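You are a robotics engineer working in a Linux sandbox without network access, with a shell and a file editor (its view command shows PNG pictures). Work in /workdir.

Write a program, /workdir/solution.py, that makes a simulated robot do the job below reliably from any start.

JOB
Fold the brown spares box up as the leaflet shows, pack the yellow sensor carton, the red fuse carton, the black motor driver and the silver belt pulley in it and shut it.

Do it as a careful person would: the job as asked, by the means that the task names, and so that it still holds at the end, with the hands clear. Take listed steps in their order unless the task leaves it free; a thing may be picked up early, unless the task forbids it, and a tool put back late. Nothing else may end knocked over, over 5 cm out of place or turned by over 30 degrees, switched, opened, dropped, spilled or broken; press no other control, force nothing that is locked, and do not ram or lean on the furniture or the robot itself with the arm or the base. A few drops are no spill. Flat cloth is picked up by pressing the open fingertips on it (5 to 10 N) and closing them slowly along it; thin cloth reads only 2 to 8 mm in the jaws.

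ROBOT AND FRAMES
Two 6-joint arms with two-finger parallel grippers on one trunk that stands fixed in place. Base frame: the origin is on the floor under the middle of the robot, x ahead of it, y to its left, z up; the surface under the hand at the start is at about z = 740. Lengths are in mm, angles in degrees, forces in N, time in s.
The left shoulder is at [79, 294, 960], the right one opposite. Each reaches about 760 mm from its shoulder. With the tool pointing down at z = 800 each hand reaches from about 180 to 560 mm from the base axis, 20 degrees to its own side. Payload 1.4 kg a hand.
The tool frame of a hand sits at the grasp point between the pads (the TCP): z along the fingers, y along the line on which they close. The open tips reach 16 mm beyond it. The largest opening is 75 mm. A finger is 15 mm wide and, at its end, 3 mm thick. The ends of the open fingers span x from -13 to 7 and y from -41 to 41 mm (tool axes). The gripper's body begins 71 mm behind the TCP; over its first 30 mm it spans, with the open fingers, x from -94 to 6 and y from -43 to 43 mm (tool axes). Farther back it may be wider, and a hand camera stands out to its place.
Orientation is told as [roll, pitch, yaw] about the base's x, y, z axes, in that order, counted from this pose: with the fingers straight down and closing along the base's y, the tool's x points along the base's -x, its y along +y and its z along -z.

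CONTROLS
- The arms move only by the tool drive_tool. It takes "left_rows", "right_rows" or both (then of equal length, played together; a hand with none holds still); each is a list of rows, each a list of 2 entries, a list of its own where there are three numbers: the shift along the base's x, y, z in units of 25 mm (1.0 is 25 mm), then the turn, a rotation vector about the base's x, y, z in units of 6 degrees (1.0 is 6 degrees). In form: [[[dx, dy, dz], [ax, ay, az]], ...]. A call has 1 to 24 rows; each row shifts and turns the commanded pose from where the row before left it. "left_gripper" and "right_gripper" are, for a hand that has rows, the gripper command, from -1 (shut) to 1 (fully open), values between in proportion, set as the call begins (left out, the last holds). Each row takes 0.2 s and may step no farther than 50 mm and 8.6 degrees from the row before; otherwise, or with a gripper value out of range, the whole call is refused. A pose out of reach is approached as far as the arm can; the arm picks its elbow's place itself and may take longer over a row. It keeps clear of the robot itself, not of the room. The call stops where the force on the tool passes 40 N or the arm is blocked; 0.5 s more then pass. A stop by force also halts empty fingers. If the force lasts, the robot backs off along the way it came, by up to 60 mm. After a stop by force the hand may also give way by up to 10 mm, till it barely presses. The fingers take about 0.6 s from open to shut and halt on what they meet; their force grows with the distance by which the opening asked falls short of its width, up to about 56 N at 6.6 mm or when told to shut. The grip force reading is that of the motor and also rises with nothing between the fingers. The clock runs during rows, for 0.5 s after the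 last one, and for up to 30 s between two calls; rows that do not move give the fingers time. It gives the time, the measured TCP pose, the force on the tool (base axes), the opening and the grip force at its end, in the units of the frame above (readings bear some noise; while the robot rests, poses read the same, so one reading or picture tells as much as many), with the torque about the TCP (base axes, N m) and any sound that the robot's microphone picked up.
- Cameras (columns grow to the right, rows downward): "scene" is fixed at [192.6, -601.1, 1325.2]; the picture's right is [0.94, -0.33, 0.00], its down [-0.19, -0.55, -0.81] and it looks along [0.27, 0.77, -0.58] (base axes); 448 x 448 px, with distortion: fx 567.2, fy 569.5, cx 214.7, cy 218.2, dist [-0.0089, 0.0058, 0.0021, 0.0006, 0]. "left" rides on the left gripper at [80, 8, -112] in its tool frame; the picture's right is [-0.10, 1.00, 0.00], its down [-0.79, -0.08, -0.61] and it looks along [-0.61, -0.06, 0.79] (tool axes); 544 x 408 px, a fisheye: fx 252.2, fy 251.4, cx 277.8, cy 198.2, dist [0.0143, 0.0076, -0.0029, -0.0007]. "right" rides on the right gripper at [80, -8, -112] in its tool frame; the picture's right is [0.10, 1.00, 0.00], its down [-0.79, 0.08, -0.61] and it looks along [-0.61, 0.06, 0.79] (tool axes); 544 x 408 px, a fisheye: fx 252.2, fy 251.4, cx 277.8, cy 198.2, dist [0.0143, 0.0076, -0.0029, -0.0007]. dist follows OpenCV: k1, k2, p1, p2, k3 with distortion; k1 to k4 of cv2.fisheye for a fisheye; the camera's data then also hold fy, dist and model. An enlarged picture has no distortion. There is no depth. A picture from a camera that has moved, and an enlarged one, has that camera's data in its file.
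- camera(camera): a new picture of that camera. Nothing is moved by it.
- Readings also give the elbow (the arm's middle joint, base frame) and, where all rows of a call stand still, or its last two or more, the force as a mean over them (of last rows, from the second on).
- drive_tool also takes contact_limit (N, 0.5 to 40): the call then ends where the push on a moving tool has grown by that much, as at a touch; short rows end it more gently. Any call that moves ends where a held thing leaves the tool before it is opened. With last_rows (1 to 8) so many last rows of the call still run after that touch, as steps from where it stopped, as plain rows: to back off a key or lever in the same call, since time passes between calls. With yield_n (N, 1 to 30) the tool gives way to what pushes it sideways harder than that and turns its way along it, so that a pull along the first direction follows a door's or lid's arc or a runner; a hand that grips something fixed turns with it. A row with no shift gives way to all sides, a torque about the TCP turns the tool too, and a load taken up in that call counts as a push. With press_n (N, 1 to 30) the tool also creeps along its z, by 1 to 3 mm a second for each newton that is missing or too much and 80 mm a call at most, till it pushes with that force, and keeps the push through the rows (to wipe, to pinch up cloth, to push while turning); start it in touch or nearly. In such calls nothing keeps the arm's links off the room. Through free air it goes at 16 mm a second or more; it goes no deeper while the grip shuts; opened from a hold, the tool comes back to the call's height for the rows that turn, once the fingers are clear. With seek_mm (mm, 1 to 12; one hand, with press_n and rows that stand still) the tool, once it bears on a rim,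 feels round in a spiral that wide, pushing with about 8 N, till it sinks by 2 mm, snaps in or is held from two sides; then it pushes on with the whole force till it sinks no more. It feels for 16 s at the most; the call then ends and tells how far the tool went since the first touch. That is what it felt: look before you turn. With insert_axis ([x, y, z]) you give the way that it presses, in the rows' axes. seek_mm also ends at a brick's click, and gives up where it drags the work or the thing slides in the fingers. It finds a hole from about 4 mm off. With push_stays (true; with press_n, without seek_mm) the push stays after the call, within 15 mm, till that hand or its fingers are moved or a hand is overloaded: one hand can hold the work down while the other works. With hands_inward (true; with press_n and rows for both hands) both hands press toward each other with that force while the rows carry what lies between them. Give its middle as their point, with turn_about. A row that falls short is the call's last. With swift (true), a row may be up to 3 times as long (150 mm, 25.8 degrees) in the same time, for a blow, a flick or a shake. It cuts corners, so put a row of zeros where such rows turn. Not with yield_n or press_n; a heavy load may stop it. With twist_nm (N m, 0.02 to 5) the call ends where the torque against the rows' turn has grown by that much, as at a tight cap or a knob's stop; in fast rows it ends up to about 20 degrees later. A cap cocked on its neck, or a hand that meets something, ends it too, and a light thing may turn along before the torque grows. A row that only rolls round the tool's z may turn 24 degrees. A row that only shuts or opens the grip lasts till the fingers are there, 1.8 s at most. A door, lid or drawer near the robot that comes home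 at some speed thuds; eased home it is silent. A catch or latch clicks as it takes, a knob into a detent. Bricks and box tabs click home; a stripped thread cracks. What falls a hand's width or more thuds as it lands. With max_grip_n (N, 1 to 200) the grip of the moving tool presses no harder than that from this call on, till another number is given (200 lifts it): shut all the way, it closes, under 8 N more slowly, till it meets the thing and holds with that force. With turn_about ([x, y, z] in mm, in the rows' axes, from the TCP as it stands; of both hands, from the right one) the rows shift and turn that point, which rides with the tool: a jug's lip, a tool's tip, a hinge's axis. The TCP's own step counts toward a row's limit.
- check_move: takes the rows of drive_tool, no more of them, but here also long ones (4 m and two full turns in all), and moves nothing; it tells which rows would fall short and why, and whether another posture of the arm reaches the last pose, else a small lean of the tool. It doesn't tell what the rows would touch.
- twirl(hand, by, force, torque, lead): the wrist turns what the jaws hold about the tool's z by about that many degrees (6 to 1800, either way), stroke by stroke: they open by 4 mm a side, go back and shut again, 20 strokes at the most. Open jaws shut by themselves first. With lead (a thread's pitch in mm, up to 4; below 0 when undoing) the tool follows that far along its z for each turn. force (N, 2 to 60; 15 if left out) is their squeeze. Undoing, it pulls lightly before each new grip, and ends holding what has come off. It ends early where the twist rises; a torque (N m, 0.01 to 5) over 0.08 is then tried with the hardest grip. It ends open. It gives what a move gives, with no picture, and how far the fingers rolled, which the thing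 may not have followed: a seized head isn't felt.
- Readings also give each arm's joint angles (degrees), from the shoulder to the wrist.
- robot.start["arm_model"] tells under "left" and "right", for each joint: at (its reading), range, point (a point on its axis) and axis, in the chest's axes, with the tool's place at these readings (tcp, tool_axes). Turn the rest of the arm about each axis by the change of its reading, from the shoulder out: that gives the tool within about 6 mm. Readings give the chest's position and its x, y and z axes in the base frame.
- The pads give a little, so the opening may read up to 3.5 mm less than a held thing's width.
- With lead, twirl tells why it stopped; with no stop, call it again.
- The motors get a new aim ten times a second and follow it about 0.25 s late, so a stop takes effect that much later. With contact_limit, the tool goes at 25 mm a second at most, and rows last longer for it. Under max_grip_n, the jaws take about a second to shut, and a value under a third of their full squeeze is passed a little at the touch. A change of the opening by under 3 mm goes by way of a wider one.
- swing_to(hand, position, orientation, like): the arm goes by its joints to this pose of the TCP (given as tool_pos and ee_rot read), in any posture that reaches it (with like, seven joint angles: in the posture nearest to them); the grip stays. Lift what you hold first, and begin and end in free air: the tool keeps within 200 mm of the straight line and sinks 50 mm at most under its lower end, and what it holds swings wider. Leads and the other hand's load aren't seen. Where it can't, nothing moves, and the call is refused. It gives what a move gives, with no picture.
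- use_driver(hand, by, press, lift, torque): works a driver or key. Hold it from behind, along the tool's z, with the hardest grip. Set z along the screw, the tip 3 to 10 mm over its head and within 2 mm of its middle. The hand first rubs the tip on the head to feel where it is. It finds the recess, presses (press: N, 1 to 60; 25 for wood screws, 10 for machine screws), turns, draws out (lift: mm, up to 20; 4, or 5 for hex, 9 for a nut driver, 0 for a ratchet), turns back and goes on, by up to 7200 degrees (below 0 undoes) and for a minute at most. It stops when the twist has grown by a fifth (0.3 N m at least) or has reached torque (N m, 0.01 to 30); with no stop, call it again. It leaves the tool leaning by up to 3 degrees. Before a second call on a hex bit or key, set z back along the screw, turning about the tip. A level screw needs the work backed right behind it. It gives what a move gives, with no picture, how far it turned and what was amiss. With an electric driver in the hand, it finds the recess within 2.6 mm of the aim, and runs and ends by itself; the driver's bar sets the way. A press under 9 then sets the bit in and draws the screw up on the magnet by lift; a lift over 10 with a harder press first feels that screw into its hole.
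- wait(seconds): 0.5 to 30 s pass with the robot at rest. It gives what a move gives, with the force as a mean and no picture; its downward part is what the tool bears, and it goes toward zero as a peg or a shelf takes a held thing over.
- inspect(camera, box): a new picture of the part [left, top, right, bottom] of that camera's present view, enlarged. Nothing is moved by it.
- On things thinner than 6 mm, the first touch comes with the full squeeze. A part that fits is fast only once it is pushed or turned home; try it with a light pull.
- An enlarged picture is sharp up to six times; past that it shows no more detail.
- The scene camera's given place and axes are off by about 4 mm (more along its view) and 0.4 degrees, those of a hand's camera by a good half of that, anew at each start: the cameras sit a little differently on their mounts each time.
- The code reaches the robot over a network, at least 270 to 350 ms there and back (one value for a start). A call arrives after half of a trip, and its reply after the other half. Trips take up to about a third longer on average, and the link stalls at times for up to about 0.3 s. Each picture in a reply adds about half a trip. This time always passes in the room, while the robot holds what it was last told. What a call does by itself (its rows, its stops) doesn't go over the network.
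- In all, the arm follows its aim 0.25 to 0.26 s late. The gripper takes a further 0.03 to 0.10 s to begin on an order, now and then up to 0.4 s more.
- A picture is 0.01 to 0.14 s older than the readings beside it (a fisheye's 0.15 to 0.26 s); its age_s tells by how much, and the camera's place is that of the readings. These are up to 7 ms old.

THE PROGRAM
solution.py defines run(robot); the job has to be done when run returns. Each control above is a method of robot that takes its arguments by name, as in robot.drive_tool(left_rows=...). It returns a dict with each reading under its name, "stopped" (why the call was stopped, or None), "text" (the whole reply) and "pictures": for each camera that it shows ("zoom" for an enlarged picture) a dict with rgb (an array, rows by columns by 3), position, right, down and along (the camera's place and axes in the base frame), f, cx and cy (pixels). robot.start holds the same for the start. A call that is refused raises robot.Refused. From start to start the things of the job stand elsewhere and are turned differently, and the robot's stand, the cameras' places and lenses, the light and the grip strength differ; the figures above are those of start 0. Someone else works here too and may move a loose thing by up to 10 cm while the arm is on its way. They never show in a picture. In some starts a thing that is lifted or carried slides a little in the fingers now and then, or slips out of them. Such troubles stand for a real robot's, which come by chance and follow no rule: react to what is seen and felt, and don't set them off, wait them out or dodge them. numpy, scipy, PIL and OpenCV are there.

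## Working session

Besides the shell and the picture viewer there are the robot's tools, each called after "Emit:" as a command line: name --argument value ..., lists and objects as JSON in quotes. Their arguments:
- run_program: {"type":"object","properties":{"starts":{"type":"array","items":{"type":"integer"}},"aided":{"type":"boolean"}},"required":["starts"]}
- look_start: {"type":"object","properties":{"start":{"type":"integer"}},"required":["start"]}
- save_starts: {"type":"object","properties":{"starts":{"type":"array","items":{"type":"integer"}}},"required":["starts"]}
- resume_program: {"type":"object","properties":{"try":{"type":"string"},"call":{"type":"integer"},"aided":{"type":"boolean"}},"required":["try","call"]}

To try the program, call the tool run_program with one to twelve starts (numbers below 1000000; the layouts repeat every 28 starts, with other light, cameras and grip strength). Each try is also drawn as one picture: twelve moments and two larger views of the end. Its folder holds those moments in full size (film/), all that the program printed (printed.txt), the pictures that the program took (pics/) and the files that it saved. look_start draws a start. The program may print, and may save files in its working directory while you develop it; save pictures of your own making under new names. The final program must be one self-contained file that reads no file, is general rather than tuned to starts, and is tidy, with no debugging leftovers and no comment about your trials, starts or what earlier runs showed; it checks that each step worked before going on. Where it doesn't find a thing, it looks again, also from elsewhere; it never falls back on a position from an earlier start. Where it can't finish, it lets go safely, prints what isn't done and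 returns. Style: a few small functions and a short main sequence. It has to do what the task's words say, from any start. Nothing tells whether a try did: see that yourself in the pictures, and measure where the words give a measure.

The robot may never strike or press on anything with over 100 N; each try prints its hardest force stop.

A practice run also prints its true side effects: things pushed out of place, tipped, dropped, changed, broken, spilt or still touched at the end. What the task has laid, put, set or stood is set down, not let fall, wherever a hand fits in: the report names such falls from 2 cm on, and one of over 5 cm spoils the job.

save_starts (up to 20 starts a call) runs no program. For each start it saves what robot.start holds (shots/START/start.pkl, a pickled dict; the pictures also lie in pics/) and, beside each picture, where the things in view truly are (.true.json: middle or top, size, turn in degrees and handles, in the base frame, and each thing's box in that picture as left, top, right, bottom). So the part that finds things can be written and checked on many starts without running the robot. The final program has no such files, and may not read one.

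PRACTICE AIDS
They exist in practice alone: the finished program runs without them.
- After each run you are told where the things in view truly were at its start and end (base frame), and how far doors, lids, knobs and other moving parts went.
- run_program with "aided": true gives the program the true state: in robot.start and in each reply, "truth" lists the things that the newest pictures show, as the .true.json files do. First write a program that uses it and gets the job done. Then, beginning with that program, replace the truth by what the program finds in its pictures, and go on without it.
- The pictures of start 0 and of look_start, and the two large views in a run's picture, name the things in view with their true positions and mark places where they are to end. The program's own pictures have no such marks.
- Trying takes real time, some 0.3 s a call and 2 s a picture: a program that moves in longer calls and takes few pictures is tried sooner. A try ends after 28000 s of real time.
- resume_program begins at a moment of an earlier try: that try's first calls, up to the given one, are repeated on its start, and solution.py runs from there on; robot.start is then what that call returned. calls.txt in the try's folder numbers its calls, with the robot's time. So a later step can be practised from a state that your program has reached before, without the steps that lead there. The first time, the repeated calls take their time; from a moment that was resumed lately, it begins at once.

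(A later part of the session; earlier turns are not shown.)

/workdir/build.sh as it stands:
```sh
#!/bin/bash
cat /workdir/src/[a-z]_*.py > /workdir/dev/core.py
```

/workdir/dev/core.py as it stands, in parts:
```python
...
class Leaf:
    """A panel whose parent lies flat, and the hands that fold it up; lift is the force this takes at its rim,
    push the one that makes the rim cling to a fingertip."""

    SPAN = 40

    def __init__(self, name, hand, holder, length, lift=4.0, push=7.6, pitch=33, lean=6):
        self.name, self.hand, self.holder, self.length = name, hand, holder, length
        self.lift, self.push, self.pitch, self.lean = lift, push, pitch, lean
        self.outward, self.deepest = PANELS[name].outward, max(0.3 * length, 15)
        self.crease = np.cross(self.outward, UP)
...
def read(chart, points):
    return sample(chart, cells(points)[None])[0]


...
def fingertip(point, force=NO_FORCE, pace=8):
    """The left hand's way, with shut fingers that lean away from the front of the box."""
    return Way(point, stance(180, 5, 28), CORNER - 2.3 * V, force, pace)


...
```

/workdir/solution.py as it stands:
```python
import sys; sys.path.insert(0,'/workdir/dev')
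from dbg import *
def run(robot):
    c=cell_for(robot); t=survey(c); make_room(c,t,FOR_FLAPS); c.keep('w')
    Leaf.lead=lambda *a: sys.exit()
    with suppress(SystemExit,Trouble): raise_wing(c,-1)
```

```bash
cd /workdir && cat src/f_parts.py
```

```text
# ---------------------------------------------------------------------------- the parts and the table

def block(length, width):
    return np.array([(u * length / 2, v * width / 2, z) for u in (1, -1) for v in (1, -1) for z in (0, 20)])


def disc(diameter):
    return np.array([turn(UP * angle) @ [diameter / 2, 0, 20] for angle in range(0, 360, 20)])


# size: length and width; shape: of what shows in the colour; slot: its place in the box;
# least: the likeness that a patch needs to pass for it; colour: a test of red and blue hue and of brightness
Part = namedtuple("Part", "size shape slot least colour")
PARTS = {
    "yellow sensor carton": Part((75, 32), block(75, 32), (23, 27), 0.62, lambda r, b, light: (
        (b < -0.7) & (r > -0.05) & (r + b < -0.45))),
    "red fuse carton": Part((50, 36), block(50, 36), (35, -25), 0.62, lambda r, b, light: (
        (r > 0.25) & (r + b > 0.25))),
    "black motor driver": Part((62, 42), block(62, 37), (-33, -25), 0.57, lambda r, b, light: (
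        (r < 0.25) & (r - b < 0.25) & (light < np.where(r > -0.14, 0.8, 0.4)) | (r < -0.3) & (r + b < -0.66))),
    "silver belt pulley": Part((39, 39), disc(39), (-45, 27), 0.62, lambda r, b, light: (
        (np.hypot(r, b) < 0.14) & (light > 0.85))),
}
STEP = 4
GRID = np.stack(np.meshgrid(np.arange(60, 780, STEP), np.arange(-520, 640, STEP), [TABLE], indexing="ij"), -1)[:, :, 0]


def is_round(name):
    return len(set(PARTS[name].size)) == 1


def round_brush(radius):
    return cv2.getStructuringElement(cv2.MORPH_ELLIPSE, (2 * radius + 1,) * 2)


def laid(points, pose):
    """Base-frame places of a thing's points when it lies on the table at pose (x, y, yaw)."""
    return np.asarray(points) @ turn(UP * pose[2]).T + [pose[0], pose[1], TABLE]


def cells(points):
    """Column and row of points in the grid over the table."""
    return ((points - GRID[0, 0])[..., 1::-1] / STEP).astype("f4")


def covered(points):
    """The grid's cells within the convex hull of points."""
    return cv2.fillConvexPoly(np.zeros(GRID.shape[:2], "u1"), cv2.convexHull(cells(points).round().astype("i4")), 1)


def distances(mask):
    """From each cell of the grid to the nearest that is set."""
    return cv2.distanceTransform((mask == 0).astype("u1"), cv2.DIST_L2, 5) * STEP


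def read(chart, points):
    return sample(chart, cells(points)[None])[0]


def likeness(view, shape, pose, patch):
    """Shared part of a convex patch of the picture and a shape's outline."""
    outline = cv2.convexHull(view.pixels(laid(shape, pose)).astype("f4"))
    shared = cv2.intersectConvexConvex(outline, patch)[0]
    return shared / (cv2.contourArea(outline) + cv2.contourArea(patch) - shared)


def outlines(mask):
    """Each outline in a mask with its area, which is below zero for a hole."""
    contours = cv2.findContours(mask, cv2.RETR_LIST, cv2.CHAIN_APPROX_NONE)[0]
    return [(contour, -cv2.contourArea(contour, oriented=True)) for contour in contours]


def patches(view, name, bridge):
    """Outlines of the patches of a part's colour that lie on mat or card, with bridges of some half width cut."""
    green, ground = view.rgb[..., 1], view.mat | view.card
    mask = PARTS[name].colour(view.hue[..., 0], view.hue[..., 1], green / np.median(green[ground])).astype("u1")
    mask = cv2.morphologyEx(mask, cv2.MORPH_OPEN, round_brush(2)) if is_round(name) else cv2.medianBlur(mask, 3)
    if bridge:
        cv2.fillPoly(mask, [contour for contour, area in outlines(mask) if -900 < area < 0], 1)
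        mask = cv2.morphologyEx(mask, cv2.MORPH_OPEN, round_brush(bridge))
    return [(contour, area) for contour, area in outlines(mask) if 60 < area < 18000
            and sample(ground.astype("f4"), contour + 7 * unit(contour - contour.mean(0))).mean() > 0.5]


def sightings(view, name, bridge=0):
    """Likeness and pose of each patch of a part's colour that is about its size."""
    shape, places = PARTS[name].shape, GRID[::2, ::2].reshape(-1, 3)
    pixels, found = view.pixels(places + shape.mean(0)), []
    for contour, area in patches(view, name, bridge):
        hull, middle = cv2.convexHull(contour), contour.mean((0, 1))
        patch = (hull + 0.5 * unit(hull - middle)).astype("f4")
        place = places[np.linalg.norm(pixels - middle, axis=1).argmin()]
        seeds = [np.array([*place[:2], yaw]) for yaw in range(0, 180, 20)]
        seed = max(seeds, key=lambda pose: likeness(view, shape, pose, patch))
        if likeness(view, shape, seed, patch) > 0.4:
            pose, fit = climb(lambda pose: likeness(view, shape, pose, patch), seed, np.diag([4, 4, 8]))
            found.append((fit * np.sqrt(area / cv2.contourArea(hull)), pose))
    return found


def locate(views, name):
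    """The pose at which some views best show a part, or None."""
    for bridge in 0, 3, 6:
        found = [(fit - np.linalg.norm(view.place[:2] - pose[:2]) / 2000, pose)
                 for view in views for fit, pose in sightings(view, name, bridge)]
        fit, pose = max(found, key=lambda sighting: sighting[0], default=(0, None))
        if fit > PARTS[name].least + (0.03 if bridge else 0):
            return pose
    return None


LOOKOUTS = [(hand, Way((x, y * OWN_SIDE[hand], z), stance(180 + off * OWN_SIDE[hand], pitch)))
            for x, y, z, off, pitch in ((450, 200, 140, 0, 25), (490, 110, 140, -15, 35), (430, 330, 130, 0, 25),
                                        (340, 120, 170, 0, 5), (300, 300, 150, -60, 0)) for hand in HANDS]


def aside(hand):
    return Way((310, 320 * OWN_SIDE[hand], 130), stance(180, 10))


def look_from(cell, hand, way):
    cell.travel({hand: [way], OTHER[hand]: [aside(OTHER[hand])]}, {hand: 75}, hold=2)
    return cell.look(hand, leeway=3)


class Table:
    """Where the parts lie, and how much room there is on the mat."""

    def __init__(self, cell, views):
        self.parts, self.packed = {}, set()
        self.watch(views)
        self.find_all(cell)
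        mat = np.any([sample(view.mat.astype("u1"), view.pixels(GRID), cv2.INTER_NEAREST) for view in views], axis=0)
        mat = cv2.morphologyEx(mat.astype("u1"), cv2.MORPH_OPEN, round_brush(1))
        blank = covered(laid(CONTOUR[0], cell.state[POSE]))
        things = cv2.dilate(blank, round_brush(4)) | cv2.dilate(self.taken(), round_brush(7))
        regions = cv2.connectedComponents(mat | things)[1]
        free = regions == regions[blank > 0].max()
        table = covered(GRID[free & (mat > 0)])
        self.to_fixtures = distances(cv2.erode(table, round_brush(4)) & ~free)
        self.room = distances(1 - (table & free))

    def watch(self, views):
        """Notes where the views show parts."""
        poses = {name: locate(views, name) for name in PARTS}
        self.parts.update({name: pose for name, pose in poses.items() if pose is not None})

    def find(self, cell, name):
        """A part's pose; if it is not known, the hands look for it from one place after another."""
        for hand, way in LOOKOUTS:
            if name not in self.parts:
                self.watch([look_from(cell, hand, way)])
        if name not in self.parts:
            raise Trouble(f"the {name} is not to be seen")
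        return self.parts[name]

    def find_all(self, cell):
        for name in PARTS:
            self.find(cell, name)

    def footprint(self, name):
        return laid(block(*PARTS[name].size), self.parts[name])

    def taken(self, but=None):
        """The grid's cells on which parts lie."""
        masks = [covered(self.footprint(name)) for name in self.parts if name != but]
        return sum(masks, np.zeros(GRID.shape[:2], "u1"))


# ---------------------------------------------------------------------------- moving the parts

GRIP = np.array([-2, 0, 8.0])   # of the tool, where it holds a part
CARRYING_HEIGHT = WALL + 34
SLIDE = 14                      # by which a part may have slid down in the fingers


class Grasp(namedtuple("Grasp", "hand azimuth pitch roll")):
    """How a hand stands to a part: the camera toward azimuth, along the part's length."""

    def over(self, pose, height, force=0, pace=30):
        return Way((*pose[:2], height), stance(*self[1:]), GRIP, -force * UP, pace)

    def descent(self, pose):
        return [self.over(pose, 32, pace=14), self.over(pose, 14, pace=6), self.over(pose, 8, 3, 3)]

    def reaches(self, cell, pose):
        return all(cell.reaches(self.hand, self.over(pose, height)) for height in (CARRYING_HEIGHT, 8))

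    def for_laying(self, cell, pose):
        """The like hold that lays the part along a pose; None if out of reach."""
        pitches = sorted(range(-4, 29, 4), key=lambda pitch: abs(pitch - self.pitch))
        grasps = [Grasp(self.hand, 180 + pose[2], pitch, 0) for pitch in pitches]
        return next((grasp for grasp in grasps if grasp.reaches(cell, pose)), None)


def grasp_for(cell, name, pose, hands):
    """The handiest grasp across a part's width that one of the hands can reach, best with some to spare; or None."""
    if is_round(name):
        azimuths = [(azimuth, 0) for azimuth in range(100, 261, 20)]
    else:
        azimuths = [((pose[2] + half + skew) % 360, abs(skew)) for half in (0, 180) for skew in (0, 10, -10)]
    choices = [(skew + 1.5 * abs(roll) + abs(pitch - 16) / 2 + abs(azimuth - 180) / 15 - pose[1] * OWN_SIDE[hand] / 40,
                Grasp(hand, azimuth, pitch, roll)) for hand in hands for azimuth, skew in azimuths
               for pitch in (-10, 3, 16, 26, 35, 44) for roll in (0, 8, -8, 15, -15)]
    return next((grasp for spare in (18, 0) for _, grasp in sorted(choices)
                 if grasp.reaches(cell, pose + spare * U) and grasp.reaches(cell, pose - spare / 2 * U)), None)


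def holds_part(cell, hand):
    return 14 < cell.gap(hand) < 66


def go_over(cell, table, name, hands):
    """Takes a hand over a part, and follows it till it is seen to have stayed there; returns the grasp for it."""
    hand = aim = None
    for _ in range(7):
        lost = name not in table.parts
        pose = table.find(cell, name)
        grasp = grasp_for(cell, name, pose, hands)
        if grasp is None:
            raise Trouble(f"the {name} lies out of reach")
        stayed = grasp.hand == hand and np.abs(np.r_[pose[:2], grasp.azimuth] - aim).max() < 25
        hand, aim = grasp.hand, np.r_[pose[:2], grasp.azimuth]
        if lost or not stayed:
            ways = [Way((400, 170 * OWN_SIDE[hand], 110), stance(180, 15)), grasp.over(pose, CARRYING_HEIGHT)]
            cell.travel({hand: ways, OTHER[hand]: [aside(OTHER[hand])]}, {hand: 75}, hold=2)
        if stayed:
            return grasp
        del table.parts[name]
        table.watch([cell.look(hand, leeway=3)])
    raise Trouble(f"the {name} is not found under the hand")


def pick_up(cell, table, name, hands=HANDS):
    """Takes a last look at a part from close by, grips it and lifts it a little; returns the grasp."""
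    for _ in range(4):
        grasp = go_over(cell, table, name, hands)
        hand, first = grasp.hand, table.parts[name]
        opening = min(PARTS[name].size[1] + (15 if is_inside(cell, table, name, 95) else 28), 75)
        above, close_by = grasp.over(first, CARRYING_HEIGHT), grasp.over(first, 44, pace=12)
        cell.travel({hand: [above, close_by]}, {hand: opening}, hold=2)
        table.watch([cell.look(hand, leeway=3)])
        pose = table.parts[name] + cell.miss(hand, close_by, BASE_FRAME) * [0.75, 0.75, 0]
        if np.linalg.norm((pose - first)[:2]) < 30:
            cell.travel({hand: [grasp.over(pose, 40, pace=6), *grasp.descent(pose)]})
        if cell.tip(hand, GRIP)[2] < 20 + opening / 2 * abs(close_by.axes[2, 1]):
            cell.travel({hand: [grasp.over(pose, 8, 1)]}, {hand: 0}, hold=6, max_grip_n=28)
            cell.travel({hand: [grasp.over(pose, 32, pace=8)]})
            if holds_part(cell, hand):
                cell.carried = grasp, pose
                table.packed.discard(name)
                del table.parts[name]
                return grasp
        cell.travel({hand: [grasp.over(first, 44), above]}, {hand: opening}, max_grip_n=200)
    raise Trouble(f"the {name} does not come up")


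def carry(cell, grasp, pose, height):
    """Takes the held part over a pose; returns the grasp there."""
    hand, laying = grasp.hand, grasp.for_laying(cell, pose)
    if laying is None:
        raise Trouble(f"the {hand} hand cannot lay its part down")
    here = cell.arms[hand].goal[0] + cell.arms[hand].goal[1] @ GRIP
    cell.travel({hand: [grasp.over(here, height, pace=20), laying.over(pose, height)]}, hold=2)
    if not holds_part(cell, hand):
        cell.carried = None
    return laying


def set_down(cell, laying, pose, slid=SLIDE):
    """Lowers the held part until it stands at a pose and lets go; returns False if it slips out or meets something."""
    hand = laying.hand
    above = laying.over(pose, cell.tip(hand, GRIP)[2])
    cell.travel({hand: [above, *laying.descent(pose), laying.over(pose, 7, 5)]}, hold=2)
    height = cell.tip(hand, GRIP)[2]
    down = bool(cell.carried) and height < 24 + slid
    if down:
        cell.travel({hand: [laying.over(pose, height, 0.5)]}, hold=0)
        cell.carried = None
        cell.move({}, {hand: cell.gap(hand) + 10}, hold=4)
    clear = laying.over(pose, max(35, height + 10), pace=8)
    cell.travel({hand: [clear, laying.over(pose, CARRYING_HEIGHT, pace=15)]}, hold=0)
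    return down


def look_below(cell, table, hand):
    cell.move({}, {hand: 75}, hold=3, max_grip_n=200)
    table.watch([cell.look(hand, leeway=3)])


def slot_pose(cell, name, spread):
    """Where a part goes in the box, if it is to lie farther from the others by spread."""
    slot = PARTS[name].slot + np.sign(PARTS[name].slot) * spread
    return np.r_[laid([*slot, 0], cell.state[POSE])[:2], cell.state[POSE][2]]


def is_inside(cell, table, name, bounds):
    """Whether a part is known to lie within bounds about the box's middle."""
    if name not in table.parts:
        return False
    origin, frame = box_frame(cell.state)
    corners = (laid(PARTS[name].shape, table.parts[name]) - origin) @ frame
    return (np.abs(corners[:, :2]) < bounds).all()


def pack(cell, table, name):
    """Lays a part in the box, and lays it anew if it fell in or is in the way of the wings or the flap."""
    for tries in range(6):
        well_laid = name in table.packed and is_inside(cell, table, name, (69, 60))
        if well_laid or tries > 2 and is_inside(cell, table, name, (88, 80)):
            return
        grasp = pick_up(cell, table, name)
        for spread, slid in (0, 0), (4, SLIDE), (9, SLIDE):
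            grasp = carry(cell, grasp, slot_pose(cell, name, spread), CARRYING_HEIGHT)
            cell.look(grasp.hand, leeway=4)
            if cell.carried and set_down(cell, grasp, slot_pose(cell, name, spread), slid):
                table.parts[name] = slot_pose(cell, name, spread)
                table.packed.add(name)
            if not cell.carried:
                break
        else:
            raise Trouble(f"the {name} does not go into the box")
        look_below(cell, table, grasp.hand)
    raise Trouble(f"the {name} does not stay in the box")


def check_packing(cell, table):
    table.watch([look_from(cell, "left", Way((*cell.state[POSE][:2], 100), stance(180, 18)))])
    for name in PARTS:
        pack(cell, table, name)


def parking_spot(cell, table, name, grasp, zone):
    """The nearest pose off the zone where a part can be laid from a grasp, or None."""
    radius = np.hypot(*PARTS[name].size) / 2
    free = np.minimum(table.room, distances(zone | table.taken(but=name)) - 12) > radius + 16
    spots = GRID[::4, ::4][free[::4, ::4]] * [1, 1, 0]
    reach = np.linalg.norm((spots - cell.arms[grasp.hand].pivots[0])[:, :2], axis=1)
    spots = spots[(reach < 540) & (spots[:, 0] > 300)]
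    spots = spots[np.argsort(np.linalg.norm((spots - table.parts[name])[:, :2], axis=1) + 0.5 * spots[:, 0])]
    return next((spot for spot in spots if grasp.for_laying(cell, spot)), None)


def park(cell, table, name, zone):
    """Lays a part down off the zone; returns False if no hand can."""
    table.find_all(cell)
    grasps = [grasp_for(cell, name, table.parts[name], hands) for hands in (HANDS, ["left"], ["right"])]
    for grasp in filter(None, grasps):
        spot = parking_spot(cell, table, name, grasp, zone)
        if spot is not None:
            grasp = pick_up(cell, table, name, [grasp.hand])
            laying = carry(cell, grasp, spot, CARRYING_HEIGHT if cell.angle("far side") > 20 else 56)
            if cell.carried and set_down(cell, laying, spot):
                table.parts[name] = spot
            if cell.carried:
                table.room = np.minimum(table.room, distances(covered(laid(disc(40), spot))))
                raise Trouble(f"the {name} meets something")
            look_below(cell, table, grasp.hand)
            table.find(cell, name)
            return True
    return False
```

```bash
cd /workdir && cat src/g_lid.py src/h_main.py
```

```text
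# ---------------------------------------------------------------------------- the lid

def lid_angles(back, total, flap=0):
    return {"back wall": back, "lid": total - back, "flap": flap}


def lid_total(cell):
    """The angle by which the lid has turned, from 0 when flat to 180 when shut."""
    return cell.angle("back wall") + cell.angle("lid")


def lift_lid(cell, last=72):
    """Holds the box by its front wall, and draws the lid up by its flap so that it stays off the mat.

    This also straightens the flap's crease, whose spring against the front wall is what keeps the lid shut.
    """
    hold, ways = Way((0, 73, 28), stance(180, 10), pace=15), []
    for total in np.linspace(lid_total(cell), last, 9):
        flap = np.interp(total, [0, last], [85, 10])
        point = on_panel(cell, "flap", (0, -288, CARD / 2), lid_angles(0.9 * total, total, flap))[0]
        force = turn(-U * total) @ (UP - np.interp(total, [5, 25], [0, 4]) * V) * min(total / 8, 1)
        ways.append(Way(point, stance(180, 22, total + flap - 90), force=force, pace=16))
    grips = {hand: [way.shifted(60 * UP, pace=30)] * 2 + [way] for hand, way in zip(HANDS, (hold, ways[0]))}
    cell.move(grips, {"left": 44, "right": 64})
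    cell.move({"left": [hold.but(force=-5 * UP)]}, both(0), hold=4)
    cell.move({"right": ways, "left": [hold.but(force=2 * V - 5 * UP)]})
    cell.pause(SETTING_TIME)
    rest = ways[4].but(force=NO_FORCE)
    cell.move({"right": [*ways[-2:4:-1], rest], "left": [hold]})
    cell.move({"right": [rest] * 3 + [rest.shifted(55 * UP)],
               "left": [hold] * 3 + [hold.shifted(60 * UP, pace=30), waiting("left", 130)]}, both(60))


def cradle(cell, total, push=0.0):
    """The right hand's way: its upper finger turns the lid, and in the end its lower one backs the back wall."""
    lean = np.interp(total, [140, 158, 180], [46, 33, 12])
    back = np.interp(total, [lid_total(cell), 135], [cell.angle("back wall"), 90])
    corner = on_panel(cell, "lid", (0, -270, 0), lid_angles(back, total))[0]
    depth = np.interp(total, [65, 120, 160, 180], [45, 76, 74, 68])
    force = turn(-U * total) @ UP * np.interp(total, [60, 130], [0.8, 2]) + push * V
    point = corner + depth * turn(-U * max(total, 105 - lean)) @ V
    lowest = 80 * np.sin(lean * RAD) + 8
    return Way(np.maximum(point, [0, -np.inf, lowest]), stance(180, 5, -lean), CORNER + 39.5 * V, force, 14)


def fingertip(point, force=NO_FORCE, pace=8):
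    """The left hand's way, with shut fingers that lean away from the front of the box."""
    return Way(point, stance(180, 5, 28), CORNER - 2.3 * V, force, pace)


def stop(push=0.0):
    """The left hand's way against the front wall."""
    return fingertip((0, 78.5, 42), -push * V)


def bring_lid_over(cell, last=156):
    """Turns the lid over the box, while the left hand keeps the box from sliding away."""
    totals = np.linspace(lid_total(cell), 125, 10)
    ways = [cradle(cell, total) for total in totals]
    behind = ways[0].shifted(-55 * V, force=NO_FORCE, pace=30)
    to_stop = [fingertip((0, 110, 80), pace=30), fingertip((0, 95, 42), pace=20), stop()]
    from_stop = [stop(), fingertip((0, 125, 50), pace=20), fingertip((0, 125, 95), pace=20)]
    cell.move({"right": [behind.shifted(80 * UP), behind], "left": to_stop}, {"left": 0, "right": 75})
    cell.move({"right": ways, "left": [stop(0.5)]})
    cell.move({"right": [cradle(cell, 135, 2)], "left": [stop(2.5)]})
    cell.move({"right": [cradle(cell, 140, 3)], "left": [stop(3.5)]})
    cell.move({"right": [cradle(cell, total, 3) for total in np.linspace(146, last, 3)]})
    cell.move({"right": [cradle(cell, last)], "left": from_stop})


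def tuck(cell, total, flap, push):
    """The left hand's way on the outside of the flap."""
    point, axes = on_panel(cell, "flap", (0, -292, 0), lid_angles(90, total, flap))
    return fingertip(point, push * axes[:, 2])


def tuck_flap(cell):
    """Takes the lid by a fingertip on its flap, bends the flap in and leads it down inside the front wall."""
    first, total = cell.angle("flap"), lid_total(cell)
    push = (125 - first) / 14
    landing = [tuck(cell, total - 9, first, 0), tuck(cell, total, first + 5, 0.5)]
    cell.move({"left": [landing[0].shifted(30 * V, pace=20), *landing]})
    flaps, pushes = np.linspace(first + 20, 114, 4), push * np.array([0.3, 0.55, 0.8, 1])
    cell.move({"left": [tuck(cell, 156, *stage) for stage in zip(flaps, pushes)],
               "right": [cradle(cell, 156, force) for force in pushes]})
    cell.move({"left": [tuck(cell, 164, 114, push), tuck(cell, 172, 110, push)],
               "right": [cradle(cell, 164, push), cradle(cell, 174, push)]})
    cell.move({"left": [tuck(cell, 170, 90, 0), fingertip((0, 95, 75))], "right": [cradle(cell, 176, 1)]})


def press_lid(cell):
    """Presses the lid home and takes the hands off it."""
    ways = press_ways(np.array([0, 48, WALL]), stance(180, 5, 15), 5)
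    above = [ways[0].but(point=(0, v, 105)) for v in (90, 48)]
    cell.move({"left": [*above, ways[1].but(pace=6), *ways[2:]], "right": [cradle(cell, 176, 1)]})
    cell.pause(SETTING_TIME)
    cell.move({"right": [cradle(cell, 172).shifted(50 * UP - 30 * V, force=NO_FORCE), waiting("right", 155)]})
    cell.move({"left": [*ways[2::-1], waiting("left", 130)]})


def shut_lid(cell):
    if lid_total(cell) < 20:
        lift_lid(cell)
        cell.expect("lid", 3)
        cell.expect("flap", 47, 5)
    cell.move({"right": [Way((0, -260, 200), abreast("right", 10))]}, {"right": 75})
    cell.look("right", ["back wall"], leeway=5)
    bring_lid_over(cell)
    cell.expect("back wall", 90, 1)
    cell.expect("lid", 63, 5)
    cell.expect("flap", cell.angle("flap"), 5)
    cell.look("left", leeway=4)
    tuck_flap(cell)
    press_lid(cell)
    for name in "lid", "flap", "far wing", "near wing":
        cell.expect(name, 90, 2)
    cell.move({"left": [Way((-20, 40, 110), stance(180, 10))]}, {"left": 75}, hold=3)
    cell.look("left", ["lid"], leeway=5)
    if cell.angle("lid") < 84:
        cell.expect("back wall", 60, 15)
        cell.expect("lid", 40, 15)
        cell.expect("flap", 60, 15)
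        raise Trouble("the lid springs open")


# ---------------------------------------------------------------------------- making room

# Where the box is best worked on (x, y, yaw), how far off that will do, and where fingers must find the mat
Stage = namedtuple("Stage", "ideal leeway landings")
FOR_FAR_SIDE = Stage((375, 65, 0), (9, 30, 5), [(151, 10, 0), (-44, -26, 0)])
FOR_WALLS = Stage((398, 45, 0), (6, 24, 4), [(-151, -10, 0), (0, 199, 0), (0, -170, 0)])
FOR_FLAPS = Stage((402, 100, 0), (11, 30, 5), [(139, -215, 0), (-139, -215, 0), (0, -328, 0)])
FOR_LID = Stage((386, 35, 0), (16, 24, 5), [(-80, 70, 0), (-80, -70, 0)])
WHILE_PACKING = FOR_LID._replace(leeway=(30, 50, 10))
STAGES = FOR_FAR_SIDE, FOR_WALLS, FOR_FLAPS, FOR_LID
DRAG_SPOTS = {"left": [("inner wall", 0, 160), ("inner wall", 60, 160), ("inner wall", -60, 160),
                       ("far front ear", 110, 100), ("near front ear", -110, 100), ("floor", 0, 35)],
              "right": [("flap", 0, -290), ("flap", 50, -285), ("flap", -50, -285), ("far wing", 100, -220),
                        ("near wing", -100, -220), ("lid", 0, -215), ("lid", 45, -165), ("back wall", 0, -105)]}


def box_outline(cell):
    """The card's rim as it is folded now, in the box frame."""
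    turns, shifts = folded(cell.state[ANGLES])
    return np.einsum("nij,nj->ni", turns[CONTOUR[2]], CONTOUR[0]) + shifts[CONTOUR[2]]


def work_pose(cell, table, stage):
    """The best pose of the box for a stage; its present one if that is nearly as good."""
    outline = box_outline(cell)

    def cost(pose):
        room = np.r_[read(table.room, laid(stage.landings, pose)), read(table.to_fixtures, laid(outline, pose)).min()]
        return np.square(np.r_[(pose - stage.ideal) / stage.leeway, np.maximum(16 - room, 0) / 4]).sum()

    shifts = product(np.arange(-2, 2.1, 0.5), np.arange(-2, 2.1, 0.2), [0])
    poses = [stage.ideal + np.array(shift) * stage.leeway for shift in shifts]
    best, now = min(poses, key=cost), cell.state[POSE]
    return best if cost(now) > cost(best) + 2 else now


def swept(cell, stage, target):
    """Points that the card and the fingers come to while the box goes to a pose and is worked on there."""
    card = [laid(box_outline(cell), pose) for pose in np.linspace(cell.state[POSE], target, 5)[1:]]
    return np.vstack([*card, laid(np.multiply(stage.landings, 1.06), target)])


def drag(cell, table, hand, poses):
    """The path of the handiest spot that lies flat, as the box goes through some poses, and a stance to follow it."""
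    paths = [np.array([laid([u, v, CARD], pose) - TABLE * UP for pose in poses])
             for panel, u, v in DRAG_SPOTS[hand] if all(cell.angle(name) < 15 for name in lineage(panel))]
    paths.sort(key=lambda path: -min(path[:, 0].min(), 235) - 5 * min(read(table.room, path).min(), 8))
    for path, (azimuth, pitch) in product(paths, [(90, 10), (120, 18), (150, 26)]):
        axes = stance(azimuth * OWN_SIDE[hand], pitch)
        if all(cell.reaches(hand, Way(point + height * UP, axes, CORNER), 10) for point in path for height in (0, 75)):
            return path, axes
    raise Trouble(f"the {hand} hand finds no spot by which to slide the box")


def slide(cell, table, target):
    """Drags the card to a pose under two fingertips."""
    paths, down = {}, {}
    for hand in HANDS:
        paths[hand], axes = drag(cell, table, hand, np.linspace(cell.state[POSE], target, 7))
        down[hand] = press_ways(paths[hand][0], axes, 8)
    cell.travel(down, both(0))
    along, up = {}, {}
    for hand, (*_, press) in down.items():
        path = paths[hand] - (cell.miss(hand, press, BASE_FRAME)[2] + 1) * UP
        along[hand] = [press.but(point=b, force=press.force + 3.6 * (b - a) / (np.linalg.norm(b - a) + 0.5), pace=20)
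                       for a, b in zip(path[[0, *range(6)]], path)]
        end = press.but(point=path[-1])
        up[hand] = [end, end.but(force=NO_FORCE), end.shifted(75 * UP, force=NO_FORCE)]
    cell.travel(along)
    cell.travel(up)
    cell.forget(POSE, target, [15, 15, 5])


def make_room(cell, table, stage):
    """Lays aside the parts that are in a stage's way, and slides the box to where both hands can work round it."""
    fixed = set()
    for _ in range(10):
        stand_by(cell)
        table.watch([cell.look("left", leeway=8), cell.look("right")])
        target = work_pose(cell, table, stage)
        to_zone = distances(covered(swept(cell, stage, target)))
        in_way = [name for name in table.parts.keys() - fixed
                  if read(to_zone, table.footprint(name)).min() < 10 and not is_inside(cell, table, name, 95)]
        if in_way:
            zone = covered(np.vstack([swept(cell, s, work_pose(cell, table, s)) for s in STAGES]))
            fixed.update(name for name in sorted(in_way) if not park(cell, table, name, zone))
        elif np.array_equal(target, cell.state[POSE]):
            return
        else:
            slide(cell, table, target)


# ---------------------------------------------------------------------------- the job

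def go_home(cell):
    pending = set(HANDS)
    for hand in HANDS * 2:
        with suppress(cell.robot.Refused):
            if hand in pending:
                cell.swing(hand, (320, 30 + 160 * OWN_SIDE[hand], 170), stance(180 - 10 * OWN_SIDE[hand]))
                pending.remove(hand)


def survey(cell):
    """Finds the blank, the parts and the free mat."""
    go_home(cell)
    views = [cell.find_blank("left"), cell.look("right")]
    for hand, way in LOOKOUTS[4:]:
        if not any(view.agreeing for view in views):
            cell.travel({hand: [way], OTHER[hand]: [aside(OTHER[hand])]}, hold=2)
            views.append(cell.find_blank(hand))
    if not any(view.agreeing for view in views):
        raise Trouble("the blank is not to be seen")
    cell.travel({hand: [Way((440, 40 + 180 * OWN_SIDE[hand], 140), stance(180, 25))] for hand in HANDS}, hold=2)
    return Table(cell, views + [cell.look(hand) for hand in HANDS])


def nudge(cell, hand, shifts, force=0):
    """Moves a hand slowly by the first of some shifts that it can make."""
    for shift in shifts:
        place, axes, _ = cell.arms[hand].goal
        with suppress(Trouble):
            return cell.travel({hand: [Way(place - BASE_FRAME[0] + shift, axes, (0, 0, 0), -force * UP, 10)]}, hold=2)


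def rise(cell, hand):
    """Takes a hand straight up, or back along its fingers, till it is above the box; returns whether it is."""
    for _ in range(3):
        way_up = max(105 - cell.tip(hand)[2], 30)
        nudge(cell, hand, [way_up * UP, -way_up * cell.arms[hand].goal[1][:, 2]])
        if cell.tip(hand)[2] > 85:
            return True
        cell.resume(hand)
    return False


def put_back(cell):
    """Returns the carried part to where it was taken up, or else lowers it where it is."""
    grasp, pose = cell.carried
    with suppress(Trouble):
        if rise(cell, grasp.hand):
            cell.travel({grasp.hand: [grasp.over(pose, CARRYING_HEIGHT)]})
            set_down(cell, grasp, pose)
    if cell.carried:
        cell.resume(grasp.hand)
        nudge(cell, grasp.hand, [(8 - cell.tip(grasp.hand, GRIP)[2]) * UP], force=2)
    cell.carried = None


def let_go(cell):
    """Eases off, puts back what is carried, opens the fingers and takes both hands up and clear."""
    for hand in HANDS:
        cell.resume(hand, cell.arms[hand].command)
        nudge(cell, hand, [np.zeros(3)])
    if cell.carried:
        put_back(cell)
    with suppress(Trouble):
        cell.move({}, {hand: min(cell.gap(hand) + 14, 75) for hand in HANDS}, hold=3, max_grip_n=200)
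    for hand in [hand for hand in HANDS if rise(cell, hand)]:
        with suppress(Trouble):
            cell.travel({hand: [aside(hand)]})
    go_home(cell)
    with suppress(Trouble):
        cell.move({}, both(75), hold=3)


def attempt(cell, step, *args, room=None):
    """Does a step, after making room for it; after trouble it lets go, looks at the box and tries again."""
    for tries_left in range(3, -1, -1):
        try:
            if room:
                make_room(cell, *room)
            return step(cell, *args)
        except (Trouble, cell.robot.Refused) as trouble:
            print("Trouble:", trouble)
            let_go(cell)
            if not tries_left:
                raise
            for hand in HANDS:
                cell.look(hand, leeway=15)


def job(table):
    """The steps in the leaflet's order: what each achieves, where the box lies for it, and how it is done."""
    return [("far side wall up", FOR_FAR_SIDE, raise_side, 1),
            ("near side wall up", FOR_WALLS, raise_side, -1),
            ("front ears in", FOR_WALLS, turn_ears_in, "front"),
            ("back ears in", FOR_WALLS, turn_ears_in, "back"),
            ("front wall rolled over", FOR_WALLS, raise_front),
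            ("near wing up", FOR_FLAPS, raise_wing, -1),
            ("far wing up", FOR_FLAPS, raise_wing, 1),
            ("flap up", FOR_FLAPS, raise_flap),
            *[(name + " packed", WHILE_PACKING if k else FOR_LID, pack, table, name) for k, name in enumerate(PARTS)],
            ("parts checked", WHILE_PACKING, check_packing, table),
            ("lid shut", None, shut_lid),
            ("hands clear", None, stand_by)]


def run(robot):
    cell, steps = Cell(robot), job(None)
    try:
        table = attempt(cell, survey)
        steps = job(table)
        while steps:
            _, stage, *step = steps[0]
            attempt(cell, *step, room=stage and (table, stage))
            print("Done:", steps.pop(0)[0])
    except (Trouble, robot.Refused):
        print("Not done:", ", ".join(step[0] for step in steps))
```

```bash
cd /workdir && python - <<'E'
import re
p='src/e_fold.py'
s=open(p).read()
s=s.replace('''    push the one that makes the rim cling to a fingertip."""''','''    push the one that makes the rim cling to a fingertip, and lean how far that finger leans meanwhile."""''')
open(p,'w').write(s)
E
cp -r src bak/src_116 && ./build.sh && cp dev/core.py solution.py && python -c "import ast;ast.parse(open('solution.py').read())" && awk 'length>120' solution.py | wc -l; python -m pyflakes solution.py 2>&1 | head
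```

```text
0
python3.13: No module named pyflakes
```

Emit:
run_program --starts '[22,23,24,25]'

```text
start 22: the program ran to its end; ended at 1083 s after 729 calls; force stops 0; side effects: none; picture: runs/116_start22/film.png
truly, at the start (base frame, mm): brown spares box middle [301.0, 19.0, 741.0], turned 170.0 degrees; yellow sensor carton middle [496.0, 298.0, 750.0], turned -89.0 degrees; brown spares box inside top [301.0, 17.0, 743.0], turned 170.0 degrees; red fuse carton middle [523.0, 105.0, 750.0], turned 178.0 degrees; black motor driver middle [550.0, 36.0, 749.0], turned -159.0 degrees; silver belt pulley middle [499.0, -106.0, 750.0], turned -123.0 degrees; yellow lead middle [360.0, -462.0, 743.0]; yellow lead middle [360.0, -422.0, 743.0]; yellow lead middle [360.0, -382.0, 743.0]; yellow plug middle [203.0, -461.0, 746.0], turned -90.0 degrees; yellow lead middle [360.0, -342.0, 743.0]; yellow plug middle [203.0, -421.0, 746.0], turned -90.0 degrees; yellow plug middle [517.0, -461.0, 746.0], turned -90.0 degrees; yellow plug middle [203.0, -381.0, 746.0], turned -90.0 degrees; yellow plug middle [517.0, -421.0, 746.0], turned -90.0 degrees; brown spares box wall top middle [324.0, 148.0, 741.0], turned to -0.0 degrees (shut 90.0, open 0.0)
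truly, at the end (base frame, mm): brown spares box middle [394.0, 48.0, 741.0], turned 180.0 degrees; brown spares box wall top middle [394.0, 121.0, 793.0], turned to 80.7 degrees (shut 90.0, open 0.0); brown spares box front wall middle [394.0, 125.0, 767.0], turned to 89.5 degrees (shut 90.0, open 0.0); brown spares box back wall middle [393.0, -30.0, 767.0], turned to 87.9 degrees (shut 90.0, open 0.0); brown spares box inner wall middle [394.0, 117.0, 768.0], turned to 98.4 degrees (shut 90.0, open 0.0); brown spares box lid flap middle [394.0, 113.0, 767.0], turned to 86.1 degrees (shut 90.0, open 0.0); brown spares box right back ear middle [337.0, -24.0, 767.0], turned to 91.7 degrees (shut 90.0, open 0.0); brown spares box lid middle [393.0, 41.0, 790.0], turned to 93.7 degrees (shut 90.0, open 0.0); brown spares box right lid wing middle [318.0, 44.0, 771.0], turned to 102.3 degrees (shut 90.0, open 0.0); brown spares box right side middle [309.0, 48.0, 767.0], turned to 89.8 degrees (shut 90.0, open 0.0); brown spares box left side middle [478.0, 47.0, 767.0], turned to 89.7 degrees (shut 90.0, open 0.0); yellow lead middle [360.0, -342.0, 743.0]; yellow plug middle [517.0, -341.0, 746.0], turned -90.0 degrees; yellow lead middle [360.0, -382.0, 743.0]; yellow plug middle [517.0, -381.0, 746.0], turned -90.0 degrees; yellow plug middle [203.0, -341.0, 746.0], turned -90.0 degrees
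truly, parts that move: brown spares box wall top turns from 90 (shut) to 0 (open) degrees: -0 at the start, -0.3 to 98.3 on the way, 80.7 at the end; brown spares box inner wall turns from 90 (shut) to 0 (open) degrees: -0 at the start, -2.1 to 112.8 on the way, 98.4 at the end; brown spares box front wall turns from 90 (shut) to 0 (open) degrees: -0 at the start, -1.9 to 90.6 on the way, 89.5 at the end; brown spares box right front ear turns from 90 (shut) to 0 (open) degrees: -0 at the start, -75 to 145.8 on the way, 89.6 at the end; brown spares box left front ear turns from 90 (shut) to 0 (open) degrees: -0 at the start, -15 to 150.2 on the way, 89.6 at the end; brown spares box back wall turns from 90 (shut) to 0 (open) degrees: -0 at the start, -1.1 to 90.7 on the way, 87.9 at the end; brown spares box lid turns from 90 (shut) to 0 (open) degrees: 0 at the start, -0.1 to 93.7 on the way, 93.7 at the end; brown spares box left back ear turns from 90 (shut) to 0 (open) degrees: 0 at the start, -15 to 172.1 on the way, 92.7 at the end
Done: far side wall up
Done: near side wall up
Done: front ears in
Done: back ears in
Done: front wall rolled over
Done: near wing up
Done: far wing up
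Done: flap up
Done: yellow sensor carton packed
Done: red fuse carton packed
Done: black motor driver packed
Done: silver belt pulley packed
Done: parts checked
Done: lid shut
Done: hands clear

start 23: the program ran to its end; ended at 1154 s after 773 calls; force stops 0; side effects: none; picture: runs/116_start23/film.png
truly, at the start (base frame, mm): brown spares box middle [307.0, 67.0, 741.0], turned 148.0 degrees; yellow sensor carton middle [524.0, 227.0, 750.0], turned -118.0 degrees; brown spares box inside top [306.0, 66.0, 743.0], turned 148.0 degrees; red fuse carton middle [513.0, 55.0, 750.0], turned -123.0 degrees; black motor driver middle [525.0, -113.0, 749.0], turned 58.0 degrees; silver belt pulley middle [488.0, -216.0, 750.0], turned 80.0 degrees; brown spares box left lid wing middle [282.0, -157.0, 741.0], turned to 0.0 degrees (shut 90.0, open 0.0); brown spares box left back ear middle [345.0, -77.0, 741.0], turned to 0.0 degrees (shut 90.0, open 0.0); brown spares box front wall middle [361.0, 154.0, 741.0], turned to -0.0 degrees (shut 90.0, open 0.0); brown spares box left side middle [399.0, 9.0, 741.0], turned to -0.0 degrees (shut 90.0, open 0.0); brown spares box right side middle [214.0, 126.0, 741.0], turned to -0.0 degrees (shut 90.0, open 0.0); brown spares box lid middle [200.0, -101.0, 741.0], turned to -0.0 degrees (shut 90.0, open 0.0); brown spares box back wall middle [252.0, -19.0, 741.0], turned to -0.0 degrees (shut 90.0, open 0.0); brown spares box wall top middle [377.0, 178.0, 741.0], turned to -0.0 degrees (shut 90.0, open 0.0); brown spares box right front ear middle [269.0, 213.0, 741.0], turned to -0.0 degrees (shut 90.0, open 0.0); brown spares box inner wall middle [392.0, 202.0, 741.0], turned to -0.0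 degrees (shut 90.0, open 0.0)
truly, at the end (base frame, mm): brown spares box middle [392.0, 59.0, 741.0], turned -180.0 degrees; brown spares box wall top middle [392.0, 132.0, 793.0], turned to 81.3 degrees (shut 90.0, open 0.0); brown spares box front wall middle [392.0, 135.0, 767.0], turned to 89.5 degrees (shut 90.0, open 0.0); brown spares box back wall middle [393.0, -19.0, 767.0], turned to 87.8 degrees (shut 90.0, open 0.0); brown spares box inner wall middle [392.0, 128.0, 768.0], turned to 97.8 degrees (shut 90.0, open 0.0); brown spares box lid flap middle [392.0, 124.0, 766.0], turned to 85.6 degrees (shut 90.0, open 0.0); brown spares box right back ear middle [337.0, -15.0, 767.0], turned to 90.5 degrees (shut 90.0, open 0.0); brown spares box lid middle [392.0, 52.0, 790.0], turned to 94.2 degrees (shut 90.0, open 0.0); brown spares box right lid wing middle [317.0, 53.0, 771.0], turned to 102.1 degrees (shut 90.0, open 0.0); brown spares box right side middle [308.0, 58.0, 767.0], turned to 89.7 degrees (shut 90.0, open 0.0); brown spares box left side middle [477.0, 59.0, 767.0], turned to 89.8 degrees (shut 90.0, open 0.0); leaflet middle [700.0, -107.0, 873.0], turned -93.0 degrees; yellow lead middle [360.0, -442.0, 743.0]; yellow plug middle [517.0, -441.0, 746.0], turned -90.0 degrees; yellow lead middle [360.0, -482.0, 743.0]; yellow plug middle [203.0, -441.0, 746.0], turned -90.0 degrees
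truly, parts that move: brown spares box left lid wing turns from 90 (shut) to 0 (open) degrees: 0 at the start, -0.1 to 172 on the way, 102.3 at the end; brown spares box left back ear turns from 90 (shut) to 0 (open) degrees: 0 at the start, -8.2 to 172.1 on the way, 91.4 at the end; brown spares box front wall turns from 90 (shut) to 0 (open) degrees: -0 at the start, -1.7 to 90.7 on the way, 89.5 at the end; brown spares box left side turns from 90 (shut) to 0 (open) degrees: -0 at the start, -0 to 138.8 on the way, 89.8 at the end; brown spares box right side turns from 90 (shut) to 0 (open) degrees: -0 at the start, -0 to 149 on the way, 89.7 at the end; brown spares box lid turns from 90 (shut) to 0 (open) degrees: -0 at the start, -0.2 to 94.2 on the way, 94.2 at the end; brown spares box back wall turns from 90 (shut) to 0 (open) degrees: -0 at the start, -1.2 to 90.6 on the way, 87.8 at the end; brown spares box wall top turns from 90 (shut) to 0 (open) degrees: -0 at the start, -0.3 to 97.4 on the way, 81.3 at the end
Done: far side wall up
Done: near side wall up
Done: front ears in
Done: back ears in
Done: front wall rolled over
Done: near wing up
Done: far wing up
Done: flap up
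Done: yellow sensor carton packed
Done: red fuse carton packed
Done: black motor driver packed
Done: silver belt pulley packed
Done: parts checked
Done: lid shut
Done: hands clear

start 24: the program ran to its end; ended at 1149 s after 771 calls; force stops 0; side effects: none; picture: runs/116_start24/film.png
truly, at the start (base frame, mm): brown spares box middle [270.0, -4.0, 741.0], turned 171.0 degrees; yellow sensor carton middle [464.0, 117.0, 750.0], turned -88.0 degrees; brown spares box inside top [270.0, -5.0, 743.0], turned 171.0 degrees; red fuse carton middle [526.0, 48.0, 750.0], turned -59.0 degrees; black motor driver middle [514.0, -70.0, 749.0], turned -149.0 degrees; silver belt pulley middle [445.0, -196.0, 750.0], turned 86.0 degrees; brown spares box left back ear middle [361.0, -122.0, 741.0], turned to 0.0 degrees (shut 90.0, open 0.0); brown spares box left lid wing middle [335.0, -220.0, 741.0], turned to 0.0 degrees (shut 90.0, open 0.0); brown spares box back wall middle [253.0, -105.0, 741.0], turned to -0.0 degrees (shut 90.0, open 0.0); brown spares box lid middle [238.0, -200.0, 741.0], turned to -0.0 degrees (shut 90.0, open 0.0); brown spares box lid flap middle [223.0, -291.0, 741.0], turned to 0.0 degrees (shut 90.0, open 0.0); brown spares box left side middle [378.0, -22.0, 741.0], turned to -0.0 degrees (shut 90.0, open 0.0); brown spares box right lid wing middle [139.0, -187.0, 741.0], turned to 0.0 degrees (shut 90.0, open 0.0); brown spares box right back ear middle [145.0, -86.0, 741.0], turned to 0.0 degrees (shut 90.0, open 0.0); brown spares box right side middle [162.0, 14.0, 741.0], turned to -0.0 degrees (shut 90.0, open 0.0); yellow lead middle [360.0, -392.0, 743.0]
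truly, at the end (base frame, mm): brown spares box middle [407.0, 67.0, 741.0], turned 180.0 degrees; brown spares box wall top middle [407.0, 140.0, 793.0], turned to 81.1 degrees (shut 90.0, open 0.0); brown spares box front wall middle [407.0, 144.0, 767.0], turned to 89.5 degrees (shut 90.0, open 0.0); brown spares box inner wall middle [407.0, 137.0, 768.0], turned to 98.0 degrees (shut 90.0, open 0.0); brown spares box back wall middle [406.0, -11.0, 767.0], turned to 87.9 degrees (shut 90.0, open 0.0); brown spares box lid flap middle [407.0, 132.0, 767.0], turned to 85.7 degrees (shut 90.0, open 0.0); brown spares box right back ear middle [351.0, -5.0, 767.0], turned to 91.7 degrees (shut 90.0, open 0.0); brown spares box lid middle [407.0, 60.0, 790.0], turned to 94.1 degrees (shut 90.0, open 0.0); brown spares box right lid wing middle [331.0, 63.0, 771.0], turned to 102.2 degrees (shut 90.0, open 0.0); brown spares box right side middle [323.0, 67.0, 767.0], turned to 89.7 degrees (shut 90.0, open 0.0); brown spares box left side middle [491.0, 66.0, 767.0], turned to 89.8 degrees (shut 90.0, open 0.0); leaflet middle [682.0, -22.0, 873.0], turned -93.0 degrees; yellow lead middle [360.0, -392.0, 743.0]; yellow plug middle [517.0, -391.0, 746.0], turned -90.0 degrees; yellow lead middle [360.0, -432.0, 743.0]; yellow plug middle [517.0, -431.0, 746.0], turned -90.0 degrees
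truly, parts that move: brown spares box left back ear turns from 90 (shut) to 0 (open) degrees: 0 at the start, -17.2 to 172.1 on the way, 92.2 at the end; brown spares box left lid wing turns from 90 (shut) to 0 (open) degrees: 0 at the start, 0 to 172 on the way, 102.3 at the end; brown spares box back wall turns from 90 (shut) to 0 (open) degrees: -0 at the start, -2.4 to 90.6 on the way, 87.9 at the end; brown spares box lid turns from 90 (shut) to 0 (open) degrees: -0 at the start, -0.4 to 94.1 on the way, 94.1 at the end; brown spares box lid flap turns from 90 (shut) to 0 (open) degrees: 0 at the start, 0 to 172 on the way, 85.7 at the end; brown spares box left side turns from 90 (shut) to 0 (open) degrees: -0 at the start, -0 to 142.7 on the way, 89.8 at the end; brown spares box right lid wing turns from 90 (shut) to 0 (open) degrees: 0 at the start, 0 to 172 on the way, 102.2 at the end; brown spares box right back ear turns from 90 (shut) to 0 (open) degrees: 0 at the start, -29.4 to 172.1 on the way, 91.7 at the end
Done: far side wall up
Done: near side wall up
Done: front ears in
Done: back ears in
Done: front wall rolled over
Done: near wing up
Done: far wing up
Done: flap up
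Done: yellow sensor carton packed
Done: red fuse carton packed
Done: black motor driver packed
Done: silver belt pulley packed
Done: parts checked
Done: lid shut
Done: hands clear

start 25: the program ran to its end; ended at 1191 s after 768 calls; force stops 0; side effects: none; picture: runs/116_start25/film.png
truly, at the start (base frame, mm): brown spares box middle [333.0, 75.0, 741.0], turned 171.0 degrees; yellow sensor carton middle [558.0, 143.0, 750.0], turned 128.0 degrees; brown spares box inside top [332.0, 73.0, 743.0], turned 171.0 degrees; red fuse carton middle [545.0, -7.0, 750.0], turned 45.0 degrees; black motor driver middle [557.0, -103.0, 749.0], turned -56.0 degrees; silver belt pulley middle [559.0, -194.0, 750.0], turned -24.0 degrees; brown spares box front wall middle [350.0, 176.0, 741.0], turned to -0.0 degrees (shut 90.0, open 0.0); brown spares box wall top middle [354.0, 204.0, 741.0], turned to -0.0 degrees (shut 90.0, open 0.0); brown spares box inner wall middle [359.0, 232.0, 741.0], turned to -0.0 degrees (shut 90.0, open 0.0); brown spares box left lid wing middle [397.0, -141.0, 741.0], turned to 0.0 degrees (shut 90.0, open 0.0); brown spares box lid flap middle [285.0, -213.0, 741.0], turned to 0.0 degrees (shut 90.0, open 0.0); brown spares box lid middle [300.0, -122.0, 741.0], turned to -0.0 degrees (shut 90.0, open 0.0); brown spares box left front ear middle [458.0, 158.0, 741.0], turned to -0.0 degrees (shut 90.0, open 0.0); brown spares box right front ear middle [242.0, 194.0, 741.0], turned to -0.0 degrees (shut 90.0, open 0.0); brown spares box left side middle [441.0, 57.0, 741.0], turned to -0.0 degrees (shut 90.0, open 0.0); brown spares box right side middle [225.0, 93.0, 741.0], turned to -0.0 degrees (shut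 90.0, open 0.0)
truly, at the end (base frame, mm): brown spares box middle [403.0, 61.0, 741.0], turned 180.0 degrees; brown spares box wall top middle [404.0, 134.0, 793.0], turned to 80.9 degrees (shut 90.0, open 0.0); brown spares box front wall middle [404.0, 138.0, 767.0], turned to 89.5 degrees (shut 90.0, open 0.0); brown spares box back wall middle [403.0, -17.0, 767.0], turned to 88.1 degrees (shut 90.0, open 0.0); brown spares box inner wall middle [404.0, 131.0, 768.0], turned to 98.2 degrees (shut 90.0, open 0.0); brown spares box lid flap middle [404.0, 126.0, 767.0], turned to 86.3 degrees (shut 90.0, open 0.0); brown spares box right back ear middle [347.0, -11.0, 767.0], turned to 92.8 degrees (shut 90.0, open 0.0); brown spares box lid middle [403.0, 54.0, 790.0], turned to 93.6 degrees (shut 90.0, open 0.0); brown spares box right lid wing middle [328.0, 57.0, 771.0], turned to 102.5 degrees (shut 90.0, open 0.0); brown spares box right side middle [319.0, 62.0, 767.0], turned to 90.1 degrees (shut 90.0, open 0.0); brown spares box left side middle [487.0, 60.0, 767.0], turned to 89.8 degrees (shut 90.0, open 0.0); leaflet middle [736.0, -64.0, 873.0], turned -86.0 degrees; yellow lead middle [410.0, -442.0, 743.0]; yellow plug middle [253.0, -441.0, 746.0], turned -90.0 degrees; yellow plug middle [567.0, -441.0, 746.0], turned -90.0 degrees; yellow lead middle [410.0, -482.0, 743.0]
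truly, parts that move: brown spares box front wall turns from 90 (shut) to 0 (open) degrees: -0 at the start, -1.2 to 90.5 on the way, 89.5 at the end; brown spares box wall top turns from 90 (shut) to 0 (open) degrees: -0 at the start, -0.3 to 97.3 on the way, 80.9 at the end; brown spares box inner wall turns from 90 (shut) to 0 (open) degrees: -0 at the start, -1.9 to 111.4 on the way, 98.2 at the end; brown spares box left lid wing turns from 90 (shut) to 0 (open) degrees: 0 at the start, 0 to 172 on the way, 102.1 at the end; brown spares box lid flap turns from 90 (shut) to 0 (open) degrees: 0 at the start, 0 to 172 on the way, 86.3 at the end; brown spares box lid turns from 90 (shut) to 0 (open) degrees: -0 at the start, -0.3 to 93.6 on the way, 93.6 at the end; brown spares box left front ear turns from 90 (shut) to 0 (open) degrees: -0 at the start, -25.7 to 147.5 on the way, 89.6 at the end; brown spares box right front ear turns from 90 (shut) to 0 (open) degrees: -0 at the start, -73.6 to 144 on the way, 89.6 at the end
Done: far side wall up
Done: near side wall up
Done: front ears in
Done: back ears in
Done: front wall rolled over
Done: near wing up
Done: far wing up
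Done: flap up
Done: yellow sensor carton packed
Done: red fuse carton packed
Done: black motor driver packed
Done: silver belt pulley packed
Done: parts checked
Done: lid shut
Done: hands clear
```

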